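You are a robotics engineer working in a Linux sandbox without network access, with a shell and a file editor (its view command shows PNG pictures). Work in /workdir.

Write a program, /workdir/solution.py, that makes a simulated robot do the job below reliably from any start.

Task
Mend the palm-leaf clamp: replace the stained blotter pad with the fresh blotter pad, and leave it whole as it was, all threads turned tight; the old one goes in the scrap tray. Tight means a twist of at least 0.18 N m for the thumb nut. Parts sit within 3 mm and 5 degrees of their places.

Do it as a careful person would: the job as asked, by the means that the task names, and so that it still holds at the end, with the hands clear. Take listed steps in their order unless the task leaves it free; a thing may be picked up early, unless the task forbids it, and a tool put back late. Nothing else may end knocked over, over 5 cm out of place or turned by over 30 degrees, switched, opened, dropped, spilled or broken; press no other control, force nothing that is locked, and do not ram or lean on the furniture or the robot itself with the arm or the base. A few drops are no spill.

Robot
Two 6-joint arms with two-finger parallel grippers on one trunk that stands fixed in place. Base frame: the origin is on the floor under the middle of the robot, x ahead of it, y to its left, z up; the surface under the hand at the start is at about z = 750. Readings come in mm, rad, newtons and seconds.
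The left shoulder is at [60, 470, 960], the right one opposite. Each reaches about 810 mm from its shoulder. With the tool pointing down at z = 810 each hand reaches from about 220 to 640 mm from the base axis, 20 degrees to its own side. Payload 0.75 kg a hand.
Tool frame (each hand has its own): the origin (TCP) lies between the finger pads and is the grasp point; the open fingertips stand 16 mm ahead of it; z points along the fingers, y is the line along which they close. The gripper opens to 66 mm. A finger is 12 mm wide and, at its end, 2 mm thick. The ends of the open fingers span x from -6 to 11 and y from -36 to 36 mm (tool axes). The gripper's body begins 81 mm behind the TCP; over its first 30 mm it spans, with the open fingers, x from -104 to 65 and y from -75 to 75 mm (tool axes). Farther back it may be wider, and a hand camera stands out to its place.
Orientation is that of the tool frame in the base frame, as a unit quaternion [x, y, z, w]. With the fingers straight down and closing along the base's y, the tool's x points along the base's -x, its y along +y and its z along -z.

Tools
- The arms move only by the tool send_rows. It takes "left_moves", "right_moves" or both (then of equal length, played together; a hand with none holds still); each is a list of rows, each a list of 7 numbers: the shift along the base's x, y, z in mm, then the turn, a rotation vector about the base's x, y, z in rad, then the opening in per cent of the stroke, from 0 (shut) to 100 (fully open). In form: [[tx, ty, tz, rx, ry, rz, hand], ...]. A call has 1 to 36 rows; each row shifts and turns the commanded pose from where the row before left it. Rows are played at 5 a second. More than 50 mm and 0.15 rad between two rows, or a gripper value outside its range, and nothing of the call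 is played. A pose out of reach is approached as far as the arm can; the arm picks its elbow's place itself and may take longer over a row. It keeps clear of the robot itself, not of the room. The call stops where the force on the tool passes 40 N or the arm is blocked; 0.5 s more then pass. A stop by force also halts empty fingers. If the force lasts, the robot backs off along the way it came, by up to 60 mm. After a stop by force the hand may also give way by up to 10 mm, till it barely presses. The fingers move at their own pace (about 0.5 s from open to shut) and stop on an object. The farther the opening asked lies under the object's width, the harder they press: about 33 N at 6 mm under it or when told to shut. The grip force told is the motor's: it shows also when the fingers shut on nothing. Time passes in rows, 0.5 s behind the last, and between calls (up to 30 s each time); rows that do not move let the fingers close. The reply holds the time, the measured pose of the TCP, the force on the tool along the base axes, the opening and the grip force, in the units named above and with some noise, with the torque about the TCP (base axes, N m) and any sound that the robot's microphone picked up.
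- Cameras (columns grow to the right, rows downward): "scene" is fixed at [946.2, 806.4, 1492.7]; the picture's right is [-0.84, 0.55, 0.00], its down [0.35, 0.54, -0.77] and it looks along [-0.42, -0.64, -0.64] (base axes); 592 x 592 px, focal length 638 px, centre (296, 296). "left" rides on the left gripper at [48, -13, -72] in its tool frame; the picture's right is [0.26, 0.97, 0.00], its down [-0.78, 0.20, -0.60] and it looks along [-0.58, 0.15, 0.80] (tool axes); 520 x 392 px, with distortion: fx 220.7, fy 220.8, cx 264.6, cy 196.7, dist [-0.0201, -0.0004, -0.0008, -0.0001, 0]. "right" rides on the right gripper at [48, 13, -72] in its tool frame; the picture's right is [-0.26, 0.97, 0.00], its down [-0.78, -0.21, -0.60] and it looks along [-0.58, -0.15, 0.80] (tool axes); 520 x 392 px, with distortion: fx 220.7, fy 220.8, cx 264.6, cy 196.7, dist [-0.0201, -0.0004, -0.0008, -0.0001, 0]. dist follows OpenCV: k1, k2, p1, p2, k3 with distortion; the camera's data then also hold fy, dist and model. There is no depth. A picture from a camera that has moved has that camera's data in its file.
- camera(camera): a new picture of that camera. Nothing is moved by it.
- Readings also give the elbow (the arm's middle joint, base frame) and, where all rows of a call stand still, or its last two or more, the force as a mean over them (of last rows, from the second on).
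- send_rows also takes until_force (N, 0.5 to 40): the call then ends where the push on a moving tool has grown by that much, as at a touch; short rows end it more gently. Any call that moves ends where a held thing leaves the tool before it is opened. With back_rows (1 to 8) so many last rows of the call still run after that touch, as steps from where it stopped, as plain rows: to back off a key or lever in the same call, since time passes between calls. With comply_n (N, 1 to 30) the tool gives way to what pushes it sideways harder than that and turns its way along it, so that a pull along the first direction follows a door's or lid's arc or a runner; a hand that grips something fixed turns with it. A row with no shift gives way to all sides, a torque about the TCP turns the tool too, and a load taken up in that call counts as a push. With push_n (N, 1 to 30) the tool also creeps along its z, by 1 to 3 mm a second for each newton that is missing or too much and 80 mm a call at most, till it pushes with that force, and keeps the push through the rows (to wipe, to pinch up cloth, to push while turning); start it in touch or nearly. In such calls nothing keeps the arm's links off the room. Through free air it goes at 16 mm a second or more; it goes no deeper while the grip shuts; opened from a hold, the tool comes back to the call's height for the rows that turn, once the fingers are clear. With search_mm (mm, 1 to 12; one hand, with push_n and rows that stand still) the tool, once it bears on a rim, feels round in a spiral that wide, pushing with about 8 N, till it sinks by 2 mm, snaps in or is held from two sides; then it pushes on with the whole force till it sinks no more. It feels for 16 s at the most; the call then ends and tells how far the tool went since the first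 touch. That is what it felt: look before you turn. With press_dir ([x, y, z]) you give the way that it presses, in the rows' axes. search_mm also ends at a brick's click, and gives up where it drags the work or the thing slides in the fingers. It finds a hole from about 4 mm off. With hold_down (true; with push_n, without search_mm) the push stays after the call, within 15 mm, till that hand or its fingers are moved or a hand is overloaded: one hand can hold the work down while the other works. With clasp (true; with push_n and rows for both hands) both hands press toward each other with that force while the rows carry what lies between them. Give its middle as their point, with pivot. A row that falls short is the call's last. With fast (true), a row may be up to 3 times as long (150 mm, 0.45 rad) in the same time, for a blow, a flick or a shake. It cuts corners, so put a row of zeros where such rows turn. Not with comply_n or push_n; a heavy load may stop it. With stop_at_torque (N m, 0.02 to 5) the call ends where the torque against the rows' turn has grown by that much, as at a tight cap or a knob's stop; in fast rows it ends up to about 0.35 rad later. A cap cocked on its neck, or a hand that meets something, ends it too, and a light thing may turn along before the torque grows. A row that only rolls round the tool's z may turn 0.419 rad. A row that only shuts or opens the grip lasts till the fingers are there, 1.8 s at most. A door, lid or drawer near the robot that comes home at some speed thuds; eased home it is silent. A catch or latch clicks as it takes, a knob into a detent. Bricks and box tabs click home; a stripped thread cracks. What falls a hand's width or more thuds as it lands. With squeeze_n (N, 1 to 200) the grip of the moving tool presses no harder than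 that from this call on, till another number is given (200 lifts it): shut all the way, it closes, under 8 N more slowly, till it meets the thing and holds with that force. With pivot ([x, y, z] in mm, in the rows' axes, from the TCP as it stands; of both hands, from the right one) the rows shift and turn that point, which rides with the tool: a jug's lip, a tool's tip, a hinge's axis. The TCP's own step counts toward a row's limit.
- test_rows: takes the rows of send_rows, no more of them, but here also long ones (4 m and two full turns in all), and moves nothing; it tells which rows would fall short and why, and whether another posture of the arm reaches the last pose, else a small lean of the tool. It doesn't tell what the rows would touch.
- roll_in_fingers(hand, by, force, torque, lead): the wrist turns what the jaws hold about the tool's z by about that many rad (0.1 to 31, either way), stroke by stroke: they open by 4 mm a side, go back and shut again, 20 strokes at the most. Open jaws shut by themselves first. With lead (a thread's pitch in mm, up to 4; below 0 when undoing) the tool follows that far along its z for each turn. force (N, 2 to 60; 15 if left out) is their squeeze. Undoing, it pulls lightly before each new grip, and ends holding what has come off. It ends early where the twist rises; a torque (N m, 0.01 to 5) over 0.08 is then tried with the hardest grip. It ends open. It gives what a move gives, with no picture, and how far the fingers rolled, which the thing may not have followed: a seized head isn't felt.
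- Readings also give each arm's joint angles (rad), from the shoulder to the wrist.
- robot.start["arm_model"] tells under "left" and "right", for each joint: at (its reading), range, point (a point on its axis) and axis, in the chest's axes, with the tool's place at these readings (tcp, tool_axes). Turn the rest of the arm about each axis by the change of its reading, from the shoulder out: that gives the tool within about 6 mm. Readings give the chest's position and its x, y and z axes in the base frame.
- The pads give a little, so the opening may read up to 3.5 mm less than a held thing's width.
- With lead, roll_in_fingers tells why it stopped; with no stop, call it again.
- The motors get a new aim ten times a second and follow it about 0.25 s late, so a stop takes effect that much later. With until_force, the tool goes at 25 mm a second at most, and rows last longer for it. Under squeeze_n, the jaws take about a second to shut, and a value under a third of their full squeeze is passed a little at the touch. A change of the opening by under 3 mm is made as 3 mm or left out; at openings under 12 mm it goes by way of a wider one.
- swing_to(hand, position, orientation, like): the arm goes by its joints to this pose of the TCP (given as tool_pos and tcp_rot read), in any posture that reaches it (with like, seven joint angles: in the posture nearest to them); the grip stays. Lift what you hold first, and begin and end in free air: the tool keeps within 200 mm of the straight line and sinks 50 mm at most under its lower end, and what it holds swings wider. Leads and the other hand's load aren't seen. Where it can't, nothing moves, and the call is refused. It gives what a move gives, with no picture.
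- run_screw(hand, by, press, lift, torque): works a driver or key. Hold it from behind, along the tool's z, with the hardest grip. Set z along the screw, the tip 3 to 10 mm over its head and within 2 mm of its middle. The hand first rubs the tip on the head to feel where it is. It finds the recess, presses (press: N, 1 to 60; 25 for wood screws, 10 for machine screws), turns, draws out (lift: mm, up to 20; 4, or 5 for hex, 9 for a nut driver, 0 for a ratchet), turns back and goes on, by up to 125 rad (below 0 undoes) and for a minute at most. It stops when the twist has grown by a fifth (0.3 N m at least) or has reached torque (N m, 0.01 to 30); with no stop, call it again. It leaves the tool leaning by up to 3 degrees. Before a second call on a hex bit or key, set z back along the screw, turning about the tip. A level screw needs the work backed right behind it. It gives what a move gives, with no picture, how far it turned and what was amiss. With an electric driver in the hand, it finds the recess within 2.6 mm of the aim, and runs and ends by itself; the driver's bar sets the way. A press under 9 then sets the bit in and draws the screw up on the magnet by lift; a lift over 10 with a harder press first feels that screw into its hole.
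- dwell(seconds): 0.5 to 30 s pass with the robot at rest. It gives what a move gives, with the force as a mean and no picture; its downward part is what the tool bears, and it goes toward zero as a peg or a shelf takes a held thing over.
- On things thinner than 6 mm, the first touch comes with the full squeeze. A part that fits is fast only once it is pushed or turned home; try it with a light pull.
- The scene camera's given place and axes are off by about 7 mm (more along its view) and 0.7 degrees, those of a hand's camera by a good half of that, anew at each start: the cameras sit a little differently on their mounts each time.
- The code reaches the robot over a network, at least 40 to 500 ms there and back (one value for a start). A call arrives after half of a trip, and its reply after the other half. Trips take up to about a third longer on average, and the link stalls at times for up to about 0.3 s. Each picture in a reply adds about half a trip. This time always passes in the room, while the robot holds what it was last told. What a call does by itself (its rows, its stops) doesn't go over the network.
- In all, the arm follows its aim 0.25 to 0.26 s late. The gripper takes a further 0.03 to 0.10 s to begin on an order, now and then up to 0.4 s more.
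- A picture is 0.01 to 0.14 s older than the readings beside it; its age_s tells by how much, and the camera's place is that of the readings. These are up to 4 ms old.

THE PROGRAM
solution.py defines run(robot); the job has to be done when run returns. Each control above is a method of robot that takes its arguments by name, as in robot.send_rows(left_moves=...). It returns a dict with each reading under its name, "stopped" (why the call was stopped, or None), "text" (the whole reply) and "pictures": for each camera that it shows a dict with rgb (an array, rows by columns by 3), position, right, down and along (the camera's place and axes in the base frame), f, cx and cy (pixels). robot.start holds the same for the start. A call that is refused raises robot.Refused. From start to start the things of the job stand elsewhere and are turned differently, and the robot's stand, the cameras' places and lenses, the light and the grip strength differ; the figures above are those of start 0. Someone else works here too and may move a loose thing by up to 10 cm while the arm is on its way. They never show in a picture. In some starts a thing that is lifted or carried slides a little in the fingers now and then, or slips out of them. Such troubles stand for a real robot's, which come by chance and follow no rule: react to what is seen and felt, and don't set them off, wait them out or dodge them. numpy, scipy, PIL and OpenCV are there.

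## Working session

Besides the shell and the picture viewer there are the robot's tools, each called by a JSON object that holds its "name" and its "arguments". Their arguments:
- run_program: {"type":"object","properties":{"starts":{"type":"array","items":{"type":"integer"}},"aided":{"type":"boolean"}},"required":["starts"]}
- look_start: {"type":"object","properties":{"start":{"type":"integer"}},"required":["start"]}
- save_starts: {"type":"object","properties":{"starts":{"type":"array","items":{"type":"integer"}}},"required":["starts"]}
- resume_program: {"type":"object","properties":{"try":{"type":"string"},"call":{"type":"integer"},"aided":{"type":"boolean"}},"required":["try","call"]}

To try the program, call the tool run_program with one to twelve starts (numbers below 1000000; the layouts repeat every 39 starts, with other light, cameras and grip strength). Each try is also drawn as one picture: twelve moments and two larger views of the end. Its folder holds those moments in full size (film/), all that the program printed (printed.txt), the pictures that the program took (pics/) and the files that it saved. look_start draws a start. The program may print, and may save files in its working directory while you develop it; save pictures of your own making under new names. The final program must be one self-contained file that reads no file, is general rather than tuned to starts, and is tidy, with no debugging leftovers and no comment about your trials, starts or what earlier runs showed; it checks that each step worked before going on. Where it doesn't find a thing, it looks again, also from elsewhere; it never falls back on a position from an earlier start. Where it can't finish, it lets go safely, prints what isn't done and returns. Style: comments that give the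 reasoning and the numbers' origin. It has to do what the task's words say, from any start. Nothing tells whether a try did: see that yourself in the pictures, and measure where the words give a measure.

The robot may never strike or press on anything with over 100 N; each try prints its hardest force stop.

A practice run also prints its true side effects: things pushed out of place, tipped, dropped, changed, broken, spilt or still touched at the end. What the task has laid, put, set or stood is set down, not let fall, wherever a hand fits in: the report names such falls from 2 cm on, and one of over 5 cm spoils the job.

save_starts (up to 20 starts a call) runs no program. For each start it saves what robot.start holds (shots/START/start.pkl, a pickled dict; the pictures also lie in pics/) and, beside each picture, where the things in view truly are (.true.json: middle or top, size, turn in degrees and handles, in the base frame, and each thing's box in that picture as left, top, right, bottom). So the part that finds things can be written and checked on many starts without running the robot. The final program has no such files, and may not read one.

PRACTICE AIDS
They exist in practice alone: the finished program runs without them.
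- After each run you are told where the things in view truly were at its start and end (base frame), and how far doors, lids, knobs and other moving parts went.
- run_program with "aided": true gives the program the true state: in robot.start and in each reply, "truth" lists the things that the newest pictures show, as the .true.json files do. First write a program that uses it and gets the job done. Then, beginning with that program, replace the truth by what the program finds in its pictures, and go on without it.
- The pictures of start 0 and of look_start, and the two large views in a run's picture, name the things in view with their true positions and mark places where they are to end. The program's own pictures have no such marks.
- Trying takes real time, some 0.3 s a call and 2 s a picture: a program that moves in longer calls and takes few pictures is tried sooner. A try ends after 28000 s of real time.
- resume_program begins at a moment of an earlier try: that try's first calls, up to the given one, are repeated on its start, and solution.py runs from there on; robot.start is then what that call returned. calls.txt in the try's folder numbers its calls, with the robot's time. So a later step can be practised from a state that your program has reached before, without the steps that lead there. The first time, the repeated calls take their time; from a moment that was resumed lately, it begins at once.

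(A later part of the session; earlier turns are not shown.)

View /workdir/v/a.png

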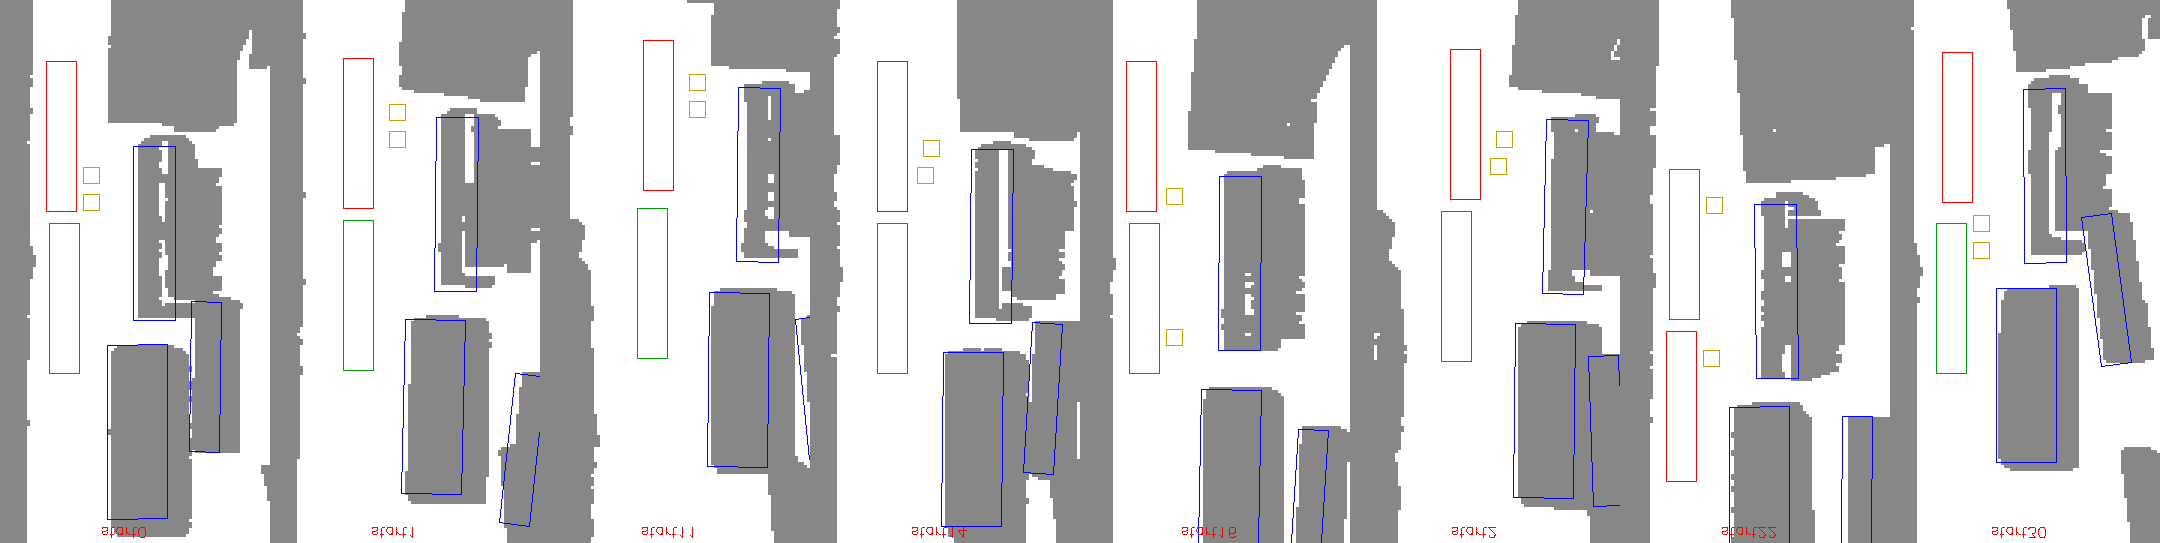

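```bash
cd /workdir && ls dev && wc -l dev/p*.py solution.py
```

```text
an2.py
an3.pkl
an3.py
an4.py
an5.py
an6.py
an7.py
an8.py
an9.py
arm1.py
arm2.py
base0.py
build.sh
e1.py
e2.py
e3.py
e4.py
e5.py
e6.py
e7.py
ev.py
fing.py
hooks.py
kin0.py
maps.py
mock.py
mont.py
mt.py
p1_geo.py
p2_vis.py
p3_arm.py
p4_job.py
pics.py
plot.py
pp.py
res.sh
rp.py
rq.py
sol.py
t1.py
vis0.py
vis1.py
x1.py
x2.py
x3.py
x4.py
z1.py
   124 dev/p1_geo.py
   445 dev/p2_vis.py
   386 dev/p3_arm.py
   712 dev/p4_job.py
    13 dev/pics.py
     9 dev/plot.py
    17 dev/pp.py
  1798 solution.py
  3504 total
```

```bash
cd /workdir && cat dev/p1_geo.py dev/p2_vis.py
```

```text
"""Mend the palm-leaf clamp: swap its stained blotter pad for the fresh one.

The two thumb nuts come off, the plates above the stained pad go onto a pile, the
stained pad goes into the scrap tray, and the clamp is built up again round the
fresh pad.  What only the other arm can reach is passed on by way of the table.

Two things make this hard.  The hand is not where the motors say, so every grip
and every fit is aimed with the hand's own camera, by fitting the known shape of
the thing to the edges in the picture.  And the joints are soft and sticky, so the
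commands are led by a model of sag and friction that is learnt as the arm moves.

Lengths are in mm and angles in rad; poses are 4 x 4 matrices in the base frame.
"""
import cv2
import numpy as np
from scipy.spatial.transform import Rotation

TABLE = 750.0

# The clamp: a bed with two posts, on which plates with two holes are stacked.
LENGTH = 250.0              # of every plate
BED = (290.0, 70.0, 15.0)
POST_AT = 65.0              # posts and holes lie this far either side of the middle
POST_TOP = 93.0             # over the table
POST_RADIUS, POST_FLAT = 3.0, 2.2     # radii of a post and of its top within the chamfer
HOLE_RADIUS = 4.2
NUT_RADIUS, NUT_HEIGHT, BORE_RADIUS = 13.8, 16.0, 2.8
PITCH = 1.0                 # of the thread
THREAD_TURNS = 5.5          # from tight to free
TRAY = (290.0, 100.0, 22.0)
TRAY_FLOOR = 4.0

# The hand and the arm.
STROKE = 66.0               # the gripper's full opening
TIP = 16.6                  # the fingertips stand this far ahead of the TCP
WRIST = 199.7               # from the wrist's centre to the TCP
FULL_REACH = 596.0          # shoulder to wrist; at 606 the elbow is straight
EASY_REACH = 578.0          # beyond this the nearly straight arm is hard to steer
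LEAST_REACH = 280.0         # at 257 the elbow folds no further
UP = np.array([0.0, 0.0, 1.0])


class Mishap(Exception):
    """A step went wrong in a way that is worth another go."""


class Failure(Exception):
    """The job can't be finished."""


# ---------------------------------------------------------------- geometry

def rot(vector):
    return cv2.Rodrigues(np.array(vector, float))[0]


def rotvec(R):
    return Rotation.from_matrix(R).as_rotvec()


def pose(R=np.eye(3), p=(0, 0, 0)):
    T = np.eye(4)
    T[:3, :3], T[:3, 3] = R, p
    return T


def inverse(T):
    return pose(T[:3, :3].T, -T[:3, :3].T @ T[:3, 3])


def apply(T, points):
    return np.asarray(points, float) @ T[:3, :3].T + T[:3, 3]


def twist(x):
    return pose(rot(x[3:]), x[:3])


def untwist(T):
    return np.r_[T[:3, 3], rotvec(T[:3, :3])]


def flat(x, y, z, yaw):
    return pose(rot(yaw * UP), (x, y, z))


def yaw_of(T):
    return np.arctan2(T[1, 0], T[0, 0])


def raised(T, height):
    return pose(p=height * UP) @ T


def turned(T, point, angle):
    """The pose turned about the vertical through the point."""
    R = rot(angle * UP)
    return pose(R, point - R @ point) @ T


def upright(T):
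    return T[2, 2] < -0.9999


def between(A, B, share):
    turn = rotvec(B[:3, :3] @ A[:3, :3].T)
    return pose(rot(share * turn) @ A[:3, :3], A[:3, 3] + share * (B[:3, 3] - A[:3, 3]))


def apart(A, B):
    """Distance and angle between two poses."""
    return np.linalg.norm(A[:3, 3] - B[:3, 3]), np.linalg.norm(rotvec(A[:3, :3].T @ B[:3, :3]))


def hand_pose(point, heading, lean=0.0, ahead=0.0):
    """The hand pointing down, its camera looking toward heading and its fingers leaning that
    way.  They close level, across the heading; point lies on their axis, ahead of the TCP."""
    R = rot(heading * UP) @ np.diag([-1.0, 1.0, -1.0]) @ rot([0, -lean, 0])
    return pose(R, point - ahead * R[:, 2])


def ramp(x, zero, one):
    return np.clip((x - zero) / (one - zero), 0, 1)


# ---------------------------------------------------------------- shapes

class Shape:
    """Points along a thing's edges with their directions, and the boxes that can hide them.
    The origin is the middle of the underside, and x runs along the thing."""

    def __init__(self, tolerance=1.0):
        self.lines, self.boxes = [], []
        self.tolerance = tolerance      # pixels by which an edge may miss and still count as met

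    def line(self, a, b, weight=1.0, spacing=4.0):
        a, b = np.array(a, float), np.array(b, float)
        length = np.linalg.norm(b - a)
        along = (b - a) / length
        steps = np.linspace(3, length - 3, max(2, int(length / spacing)))[:, None]    # corners are blurred
        self.lines.append((a + steps * along, np.tile(along, (len(steps), 1)), weight))

    def circle(self, centre, radius, count, weight=1.0, start=0.0, span=2 * np.pi):
        angle = start + (np.arange(count) + 0.5) * span / count
        cos, sin, zero = np.cos(angle), np.sin(angle), np.zeros(count)
        self.lines.append((centre + radius * np.c_[cos, sin, zero], np.c_[-sin, cos, zero], weight))

    def rectangle(self, length, width, z, weight=1.0):
        corners = np.array([(-1, -1), (1, -1), (1, 1), (-1, 1), (-1, -1)]) * (length / 2, width / 2)
        for k in range(4):
            self.line((*corners[k], z), (*corners[k + 1], z), weight, 2.5 if k % 2 else 5.0)

    def box(self, length, width, low, high, x=0.0):
        self.boxes.append((np.array([x - length / 2, -width / 2, low]), np.array([x + length / 2, width / 2, high])))

    def seen_from(self, eye):
        """Points, directions, weights and line numbers of what the boxes don't hide."""
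        points, along = (np.vstack([line[k] for line in self.lines]) for k in (0, 1))
        number = np.concatenate([[k] * len(line[0]) for k, line in enumerate(self.lines)])
        weight = np.array([line[2] for line in self.lines])[number]
        ray = eye - points
        ray[np.abs(ray) < 1e-9] = 1e-9
        seen = np.ones(len(points), bool)
        for low, high in self.boxes:
            a, b = (low + 0.05 - points) / ray, (high - 0.05 - points) / ray
            enter, leave = np.minimum(a, b).max(1), np.maximum(a, b).min(1)
            seen &= (leave <= np.maximum(enter, 0)) | (enter >= 1)
        return points[seen], along[seen], weight[seen], number[seen]


class Thing:
    """A box-shaped thing that is told from the others by its colour."""

    def __init__(self, name, colour, length, width, height):
        self.name, self.colour = name, colour
        self.length, self.width, self.height = length, width, height
        self.pose = None        # where it was last seen
        self.rest = TABLE       # the height of what it lies on
        self.askew = False      # it has fallen, and may lie at any height and tilt
        self.twin = None        # another thing that looks the same

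    def face(self):
        """Colour, length, width, foot and top of the part that it is found by."""
        return self.colour, self.length, self.width, 0.0, self.height

    def outline(self, eye):
        """The border of that part's colour, anticlockwise: a side that faces the eye ends at its foot."""
        _, length, width, foot, top = self.face()
        shape = Shape(2.0)
        corners = np.array([(-1, -1), (1, -1), (1, 1), (-1, 1), (-1, -1)]) * (length / 2, width / 2)
        for a, b in zip(corners, corners[1:]):
            middle = (a + b) / 2
            z = foot if (eye[:2] - middle) @ middle > 0 else top
            shape.line((*a, z), (*b, z), spacing=3.0 if a[0] == b[0] else 6.0)
        return shape

    def shape(self, eye):
        shape = Shape()
        shape.rectangle(self.length, self.width, self.height)
        shape.rectangle(self.length, self.width, 0.0, 0.3)     # the foot is soft with shadow
        shape.box(self.length, self.width, 0.0, self.height)
        return shape

    def corners(self):
        return np.array([(x * self.length / 2, y * self.width / 2, z * self.height)
                         for x in (-1, 1) for y in (-1, 1) for z in (0, 1)])

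    def middle(self):
        return apply(self.pose, (0, 0, self.height / 2))

    def meets(self, points):
        """For each point, whether it comes within 2 mm of the thing."""
        local = apply(inverse(self.pose), points)
        return np.any([np.all((local > low - 2) & (local < high + 2), 1) for low, high in self.shape(UP).boxes], 0)


class Tray(Thing):
    def meets(self, points):
        over_floor = np.all(np.abs(apply(inverse(self.pose), points)[:, :2]) < np.divide(TRAY[:2], 2) - 6, 1)
        return super().meets(points) & ~over_floor


class Plate(Thing):
    def __init__(self, name, colour, width, height):
        super().__init__(name, colour, LENGTH, width, height)

    def shape(self, eye):
        shape = super().shape(eye)
        for x in (-POST_AT, POST_AT):
            shape.circle((x, 0, self.height), HOLE_RADIUS, 12)
        return shape


class Nut(Thing):
    def __init__(self, name, post):
        super().__init__(name, "yellow", 2 * NUT_RADIUS, 2 * NUT_RADIUS, NUT_HEIGHT)
        self.post = post        # where its post stands along the clamp
        self.turns = 0.0        # how far it is undone

    def outline(self, eye):
        shape = Shape(1.7)                                      # the rim is knurled
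        shape.circle((0, 0, NUT_HEIGHT), NUT_RADIUS, 48)        # only the top is yellow; the rim mirrors
        return shape

    def shape(self, eye):
        shape = self.outline(eye)
        shape.circle((0, 0, NUT_HEIGHT), BORE_RADIUS, 12)
        return shape


class Clamp(Thing):
    def __init__(self, plates, nuts):
        super().__init__("clamp", None, BED[0], BED[1], POST_TOP)
        self.plates, self.nuts = plates, nuts       # what is on it now, from the bed up

    def top(self):
        return BED[2] + sum(plate.height for plate in self.plates)

    def at(self, along, across, height):
        return self.pose @ pose(p=(along, across, height))

    def nut_height(self, nut):
        return TABLE + self.top() + PITCH * np.clip(nut.turns, 0, THREAD_TURNS)

    def place_parts(self):
        """Give what is on the clamp the poses that follow from the clamp's own."""
        z = BED[2]
        for plate in self.plates:
            plate.pose, z = self.at(0, 0, z), z + plate.height
        for nut in self.nuts:
            nut.rest = self.nut_height(nut)
            nut.pose = self.at(nut.post, 0, nut.rest - TABLE)

    def corners(self):
        return super().corners() * (1, 1, 1 + NUT_HEIGHT / POST_TOP * bool(self.nuts))

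    def face(self):
        plate = self.plates[-1]
        return plate.colour, LENGTH, plate.width, self.top() - plate.height, self.top()

    def shape(self, eye):
        # The plates have play on the posts, so the top one decides; its edges are the surest to be seen.
        shape = Shape()
        shape.rectangle(BED[0], BED[1], BED[2], 0.3)
        shape.rectangle(BED[0], BED[1], 0.0, 0.15)
        shape.box(BED[0], BED[1], 0.0, BED[2])
        z = BED[2]
        for plate in self.plates:
            if z == BED[2] or plate.width > self.plates[0].width:
                shape.rectangle(LENGTH, plate.width, z, 0.6 if plate is self.plates[-1] else 0.15)
            shape.rectangle(LENGTH, plate.width, z + plate.height, 1.0 if plate is self.plates[-1] else 0.15)
            shape.box(LENGTH, plate.width, z, z + plate.height)
            z += plate.height
        for nut in self.nuts:
            shape.box(nut.length, nut.width, z, z + NUT_HEIGHT + THREAD_TURNS * PITCH, nut.post)
        for x in self.bare_posts():
            shape.circle((x, 0, z), HOLE_RADIUS, 24)
            shape.box(1.7 * POST_RADIUS, 1.7 * POST_RADIUS, z, POST_TOP, x)
        return shape

    def bare_posts(self):
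        return [x for x in (-POST_AT, POST_AT) if all(nut.post != x for nut in self.nuts)]

    def post_outline(self, x, eye):
        """Two lines across the view of the post, and the far side of its chamfer."""
        shape, across = Shape(), np.cross(UP, eye - (x, 0, 0))
        shape.circle((x, 0, POST_TOP - 0.6), POST_RADIUS, 12, start=np.arctan2(across[1], across[0]), span=np.pi)
        for side in POST_RADIUS * np.outer((-1, 1), across / np.linalg.norm(across)):
            shape.line(side + (x, 0, self.top() - 2), side + (x, 0, POST_TOP + 1), spacing=1.5)
        return shape


# ---------------------------------------------------------------- pictures

# Colours are told by the logarithms r = ln(R / G), b = ln(B / G) and v = mean ln(RGB), of
# which r and b barely change with the light.  Each limit lies between the colour's own
# values and those of the wooden table (r = 0.21, b = -0.18, v = 4.8).
COLOURS = {
    "red": lambda r, b, v: ramp(r + b, 0.1, 0.3) * ramp(r, 0.1, 0.2),
    "white": lambda r, b, v: ramp(b - r, -0.22, -0.1) * ramp(b - r, 0.35, 0.2) * ramp(v, 4.5, 4.9),
    "blue": lambda r, b, v: ramp(b - r, 0.15, 0.35) * ramp(v, 3.4, 3.8),
    "yellow": lambda r, b, v: ramp(r + b, -0.12, -0.24) * ramp(r - b, 0.12, 0.22) * ramp(v, 3.2, 3.5),
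    "green": lambda r, b, v: ramp(r + b, -0.04, -0.09) * ramp(np.abs(r - b), 0.3, 0.2) * ramp(v, 3.4, 3.8),
    "wood": lambda r, b, v: ramp(r - b, 0.14, 0.24) * ramp(np.abs(r + b), 0.25, 0.15) * ramp(v, 3.7, 4.0),
}

# One finger in the tool frame, with x counted from the axis that the hand turns about and y from
# its inner face: the three edges that the hand's camera sees (tip, back and outer) and the
# corners of all that it hides.
FINGER_EDGES = [((6.4, 0, TIP), (-0.2, 0, TIP), 8),
                ((-2.5, 0.33, 13.3), (-23.2, 5.94, -43.3), 20),
                ((8.86, 3.43, 13.8), (15.82, 18.16, -20.7), 20)]
FINGER_HULL = np.array([(8.3, 0, TIP), (-1.3, 0, TIP), (-25.6, 6.6, -50), (-41, 10, -70), (-41, 60, -70),
                        (24, 60, -40), (21, 22, -22), (17.7, 22.1, -25), (8.3, 2.2, TIP)])


class View:
    """One picture of a hand's camera.  Points are given in the camera's frame."""

    def __init__(self, picture, joints, gap):
        self.joints, self.gap = joints, gap
        self.rgb = picture["rgb"].astype("f4")
        self.focus = np.array([picture["f"], picture.get("fy", picture["f"])])
        self.centre = np.array([picture["cx"], picture["cy"]])
        self.lens = picture.get("dist", np.zeros(5))
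        log = np.log(cv2.GaussianBlur(self.rgb, (0, 0), 0.8) + 10)
        self.logs = log[..., 0] - log[..., 1], log[..., 2] - log[..., 1], log.mean(2)
        self.clear = np.pad(np.ones(np.subtract(log.shape[:2], 6), "u1"), 3)

    def colour(self, name):
        return COLOURS[name](*self.logs).astype("f4")

    def project(self, points):
        x, y = np.moveaxis(points[..., :2] / np.maximum(points[..., 2:], 1e-3), -1, 0)
        k1, k2, p1, p2, _ = self.lens
        r2 = np.minimum(x * x + y * y, 4)       # the lens model folds back far outside the picture
        gain = 1 + k1 * r2 + k2 * r2 * r2
        bent = np.stack([x * gain + 2 * p1 * x * y + p2 * (r2 + 2 * x * x),
                         y * gain + 2 * p2 * x * y + p1 * (r2 + 2 * y * y)], -1)
        return np.clip(bent * self.focus + self.centre, -3000, 3000)

    def cover(self, points):
        """Leave out the part of the picture that these points span."""
        hull = cv2.convexHull(self.project(points[points[:, 2] > 2]).round().astype("i4"))
        cv2.fillConvexPoly(self.clear, hull, 0)
        cv2.polylines(self.clear, [hull], True, 0, 7)

    def sample(self, image, pixels, how=cv2.INTER_LINEAR):
        grid = pixels.reshape(len(pixels), -1, 2).astype("f4")
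        values = cv2.remap(image, grid, None, how, borderMode=cv2.BORDER_REPLICATE)
        return values.reshape(pixels.shape[:-1] + image.shape[2:])

    def shows(self, points):
        return (points[..., 2] > 15) & (self.sample(self.clear, self.project(points), cv2.INTER_NEAREST) > 0)

    def from_above(self, colour, camera, xs, ys, z):
        """A map of the level plane at z: +1 where it has the colour, -1 where not, 0 where unseen."""
        x, y = np.meshgrid(xs, ys)
        points = apply(inverse(camera), np.dstack([x, y, np.full_like(x, z)]))
        return (2 * self.sample(self.colour(colour), self.project(points)) - 1) * self.shows(points)

    def edges(self, image, pixels, normals, reach, falling):
        """Offset along each normal, to a fraction of a pixel, and strength of the best edge near by."""
        steps = np.arange(-reach - 1.5, reach + 1.51, 0.5)
        sideways = np.array([-1, 0, 1.0])[:, None] * (normals[:, ::-1] * (-1, 1))[:, None, None]
        grid = pixels[:, None, None] + steps[:, None, None] * normals[:, None, None] + sideways
        profile = self.sample(image, grid, cv2.INTER_CUBIC).mean(2)
        slope = (profile[:, :-4] - profile[:, 4:]) / 2
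        slope = np.maximum(slope, 0) if falling else np.linalg.norm(slope, axis=2)
        before, here, after, steps = slope[:, :-2], slope[:, 1:-1], slope[:, 2:], steps[3:-3]
        peaks = here * ((here >= before) & (here >= after))
        best = np.argmax(peaks * (1 - 0.5 * (steps / reach) ** 2), 1)
        rows = np.arange(len(best))
        a, b, c = before[rows, best], here[rows, best], after[rows, best]
        return steps[best] + 0.25 * np.clip((a - c) / np.minimum(a - 2 * b + c, -1e-6), -1, 1), peaks[rows, best]


def fit(view, shape_from, place, x, prior, image, reaches, falling=False):
    """Move the numbers x until the shape, put into the camera's frame by place(x), lies on the
    picture's edges.  The last six of x are the shape's own, and prior is the inverse covariance
    of x about zero.  With falling, only edges count where the image drops toward the outside.
    Gives x, its inverse covariance, and the shares of the shape's main lines that met an edge:
    of those that tell where it lies lengthwise, and of those that tell it crosswise."""
    for reach in reaches:
        T = place(x)
        eye = inverse(T)[:3, 3]
        shape = shape_from(eye)
        points, along, weight, number = shape.seen_from(eye)
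        seen = view.shows(apply(T, points))
        if np.sum(weight[seen] >= 1) < 15:
            return x, prior, np.zeros(2)
        points, along, weight, number = points[seen], along[seen], weight[seen], number[seen]
        pixels = view.project(apply(T, points))
        tangents = view.project(apply(T, points + 0.1 * along)) - pixels
        normals = tangents[:, ::-1] * (-1, 1) / (np.linalg.norm(tangents, axis=1)[:, None] + 1e-12)
        # Two lines under 3 pixels apart blur into each other.
        blurred = (np.abs(pixels[:, None] - pixels).sum(2) + 1e3 * (number[:, None] == number)).min(1) < 3
        main, weight = weight >= 1, weight * np.where(blurred, 0.1, 1.0)
        offset, strength = view.edges(image, pixels, normals, reach, falling)
        sharp = np.clip(strength / (0.2 if falling else 12.0), 0, 1) ** 2
        found = pixels + offset[:, None] * normals

        def misses(x):
            return ((view.project(apply(place(x), points)) - found) * normals).sum(1)

        miss = misses(x)
        J = np.array([(misses(x + 1e-5 * unit) - miss) / 1e-5 for unit in np.eye(len(x))]).T
        for scale in (0.6, 0.4, 0.3, 0.25):     # stray edges are weighed down step by step
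            w = weight * sharp / (1 + (miss / (scale * reach)) ** 2) ** 2
            information = J.T @ (J * w[:, None]) + prior
            step = -np.linalg.solve(information, J.T @ (w * miss) + prior @ x)
            x, miss = x + step, miss + J @ step
    say = np.abs(J[:, -6:-4]) * (main * weight)[:, None]
    met = (np.abs(miss) < shape.tolerance + 1.5 * blurred) & (sharp > 0.1)
    return x, information, met @ say / (say.sum(0) + 0.05)


def match(view, thing, place, x, prior, expected=None):
    """Fit first to the border of the thing's colour, which can't be mistaken from far off, then
    to all its edges, which are exact but lie close together.  A long thing's far end hardly tells
    where it lies lengthwise, and the near hole draws the fit in from 2 mm only, so several starts
    are tried, also round the expected x.  Gives x, its inverse covariance and a score up to 1."""
    name, length, width, _, top = thing.face()
    colour = cv2.GaussianBlur(view.colour(name), (0, 0), 0.7)
    x = fit(view, thing.outline, place, x, prior / 4, colour, (24, 12, 6, 4), True)[0]
    lengthwise, starts, fits = np.eye(len(x))[-6], [x], []
    if expected is not None:
        starts += [expected, x + (expected - x) * lengthwise]
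    for shift in [0] if isinstance(thing, Nut) else [0, -3, 3, -6, 6, -10, 10]:
        for start in starts:
            fits.append(fit(view, thing.shape, place, start + shift * lengthwise, prior, view.rgb, (4, 3, 2, 2)))
        if max(shares.min() for *_, shares in fits) > 0.9:
            break
    x, information, shares = max(fits, key=lambda f: f[2].mean() - f[0] @ prior @ f[0] / 400)
    # All plates have the same edges; only the colour tells which one it is.
    face = apply(place(x), [(a * length, b * width, top) for a in np.linspace(-0.35, 0.35, 15) for b in (-0.3, 0, 0.3)])
    hues = np.r_[view.sample(colour, view.project(face))[view.shows(face)], 0.5]
    return x, information, min(shares.mean(), 0.4 + hues.mean())


def contrast(view, image, T, shape, offsets):
    """For each offset, the contrast along the shape's lines; as a root, so that a faint edge
    all along outweighs a glint."""
    points, along, _, _ = shape.seen_from(inverse(T)[:3, 3])
    if view.shows(apply(T, points)).mean() < 0.7:
        return -np.linalg.norm(offsets, axis=1)
    tangents = view.project(apply(T, points + 0.1 * along)) - view.project(apply(T, points))
    normals = tangents[:, ::-1] * (-1, 1) / np.linalg.norm(tangents, axis=1)[:, None]
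    pixels = view.project(apply(T, points + offsets[:, None]))
    step = np.atleast_3d(view.sample(image, pixels + normals) - view.sample(image, pixels - normals))
    return np.sqrt(np.linalg.norm(step, axis=2)).mean(1)


def on_posts(view, camera, clamp):
    """The clamp's pose, moved so that its posts lie where the picture shows them: the plates,
    which give most of its edges, have 1.3 mm of play.  The far post only tells the turn."""
    T = inverse(camera) @ clamp.pose
    eye = inverse(T)[:3, 3]
    x, *others = sorted(clamp.bare_posts(), key=lambda x: abs(x - eye[0]))
    steps = np.linspace(-3, 3, 61)
    grid = np.array([(dx, dy, 0) for dx in steps for dy in steps])
    if np.hypot(eye[0] - x, eye[1]) < 0.3 * (eye[2] - POST_TOP):
        # End on, it shows the two rims of its chamfer; an even grey within tells them from the hole's rim.
        rims = Shape()
        rims.circle((x, 0, POST_TOP), POST_FLAT, 20)
        rims.circle((x, 0, POST_TOP - 1), POST_RADIUS + 0.2, 20)
        within = grid[np.linalg.norm(grid, axis=1) < 0.7 * POST_FLAT][::17] + (x, 0, POST_TOP)
        uneven = view.sample(view.rgb, view.project(apply(T, within + grid[:, None]))).std(1)
        score = contrast(view, view.rgb, T, rims, grid) - np.sqrt(np.linalg.norm(uneven, axis=1))
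    else:       # aslant it glints, and only its want of colour gives a clean outline
        score = contrast(view, np.minimum(view.logs[0], 0.6), T, clamp.post_outline(x, eye), grid)
    near, turn = grid[score.argmax()], 0.0
    if others and POST_TOP - clamp.top() > 10:
        line = np.outer(steps, (0, 1, 0)) + (near[0], 0, 0)
        far = line[contrast(view, view.rgb, T, clamp.post_outline(others[0], eye), line).argmax()]
        turn = (far[1] - near[1]) / (others[0] - x)
    return clamp.pose @ flat(x + near[0], near[1], 0, turn) @ pose(p=(-x, 0, 0))


def candidates(view, camera, thing, rest, around, radius, yaws):
    """The three likeliest poses within the radius where a patch of the thing's colour and size lies flat."""
    colour, length, width, _, top = thing.face()
    cell = 1.0 if length < 50 else 2.0
    half = int((length / 2 + 14) / cell)
    steps = cell * np.arange(-half - int(radius / cell), half + int(radius / cell) + 1)
    seen = view.from_above(colour, camera, around[0] + steps, around[1] + steps, rest + top).astype("f4")
    x, y = np.meshgrid(*[cell * np.arange(-half, half + 1)] * 2)
    inner = steps[half:-half]
    scores = []
    for yaw in yaws:
        along, across = x * np.cos(yaw) + y * np.sin(yaw), y * np.cos(yaw) - x * np.sin(yaw)
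        beyond = np.maximum(np.abs(along) - length / 2, np.abs(across) - width / 2)
        if isinstance(thing, Nut):
            beyond = np.hypot(x, y) - NUT_RADIUS
        inside, border = beyond < 0, (beyond > 2) & (beyond < 10)
        # A perfect patch scores 1.6; a wide sheet of the same colour only 0.4.
        pattern = (inside / inside.sum() - 0.6 * border / border.sum()).astype("f4")
        scores.append(cv2.matchTemplate(seen, pattern, cv2.TM_CCORR))
    score = np.max(scores, 0) - 0.05 * np.hypot(*np.meshgrid(inner, inner)) / radius
    poses = []
    for _ in range(3):
        row, column = np.unravel_index(score.argmax(), score.shape)
        if score[row, column] < 0.3:
            break
        yaw = yaws[np.argmax([layer[row, column] for layer in scores])]
        poses.append(flat(around[0] + inner[column], around[1] + inner[row], rest, yaw))
        score[np.hypot(*np.meshgrid(inner - inner[column], inner - inner[row])) < 0.3 * length + 15] = 0
    return poses


def find_mount(views, nominal):
    """The camera's true pose in the tool frame, from where the fingers stand in its pictures.
    Nothing else is black in all of them."""
    view, grey = views[0], np.max([view.rgb.mean(2) for view in views], 0)
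    points, normals = [], []
    for side in (-1, 1):
        inside = view.project(apply(inverse(nominal), (2, side * (view.gap / 2 + 5), -10)))
        for a, b, count in FINGER_EDGES:
            points.append((np.linspace(a, b, count) + (0, view.gap / 2, 0)) * (1, side, 1))
            pixels = view.project(apply(inverse(nominal), points[-1]))
            across = np.gradient(pixels, axis=0)[:, ::-1] * (-1, 1)
            normals.append(across * (np.sign(((inside - pixels) * across).sum(1)) / np.linalg.norm(across, axis=1))[:, None])
    points, normals = np.vstack(points), np.vstack(normals)

    def mount(x):
        return pose(p=x[:3]) @ nominal @ pose(rot(x[3:]))

    # Of all shifts, begin with the one that has black 4 pixels inside the edges and light outside.
    shifts = np.stack(np.meshgrid(*[np.arange(-14, 15, 2.0)] * 3), -1).reshape(-1, 3)
    pixels, light = view.project(apply(inverse(nominal), points - shifts[:, None])), ramp(grey, 45, 90).astype("f4")
    score = (view.sample(light, pixels - 4 * normals) - view.sample(light, pixels + 4 * normals)).mean(1)
    x = np.r_[shifts[score.argmax()], np.zeros(3)]
    prior = np.diag(1 / np.repeat([3.5, 0.004], 3) ** 2)      # how far the mounts are said to be off
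    for reach in (6, 3, 2.5):
        pixels = view.project(apply(inverse(mount(x)), points))
        offset, strength = view.edges(grey, pixels, normals, reach, True)
        found = pixels + offset[:, None] * normals

        def misses(x):
            return ((view.project(apply(inverse(mount(x)), points)) - found) * normals).sum(1)

        for _ in range(4):
            miss = misses(x)
            J = np.array([(misses(x + 1e-5 * unit) - miss) / 1e-5 for unit in np.eye(6)]).T
            w = 8 * (strength > 5) / (1 + (6 * miss / reach) ** 2)
            x = x - np.linalg.solve(J.T @ (J * w[:, None]) + prior, J.T @ (w * miss) + prior @ x)
    if np.mean((np.abs(miss) < 1) & (strength > 5)) < 0.8:
        raise Mishap("the fingers aren't made out in the pictures")
    return mount(x)
```

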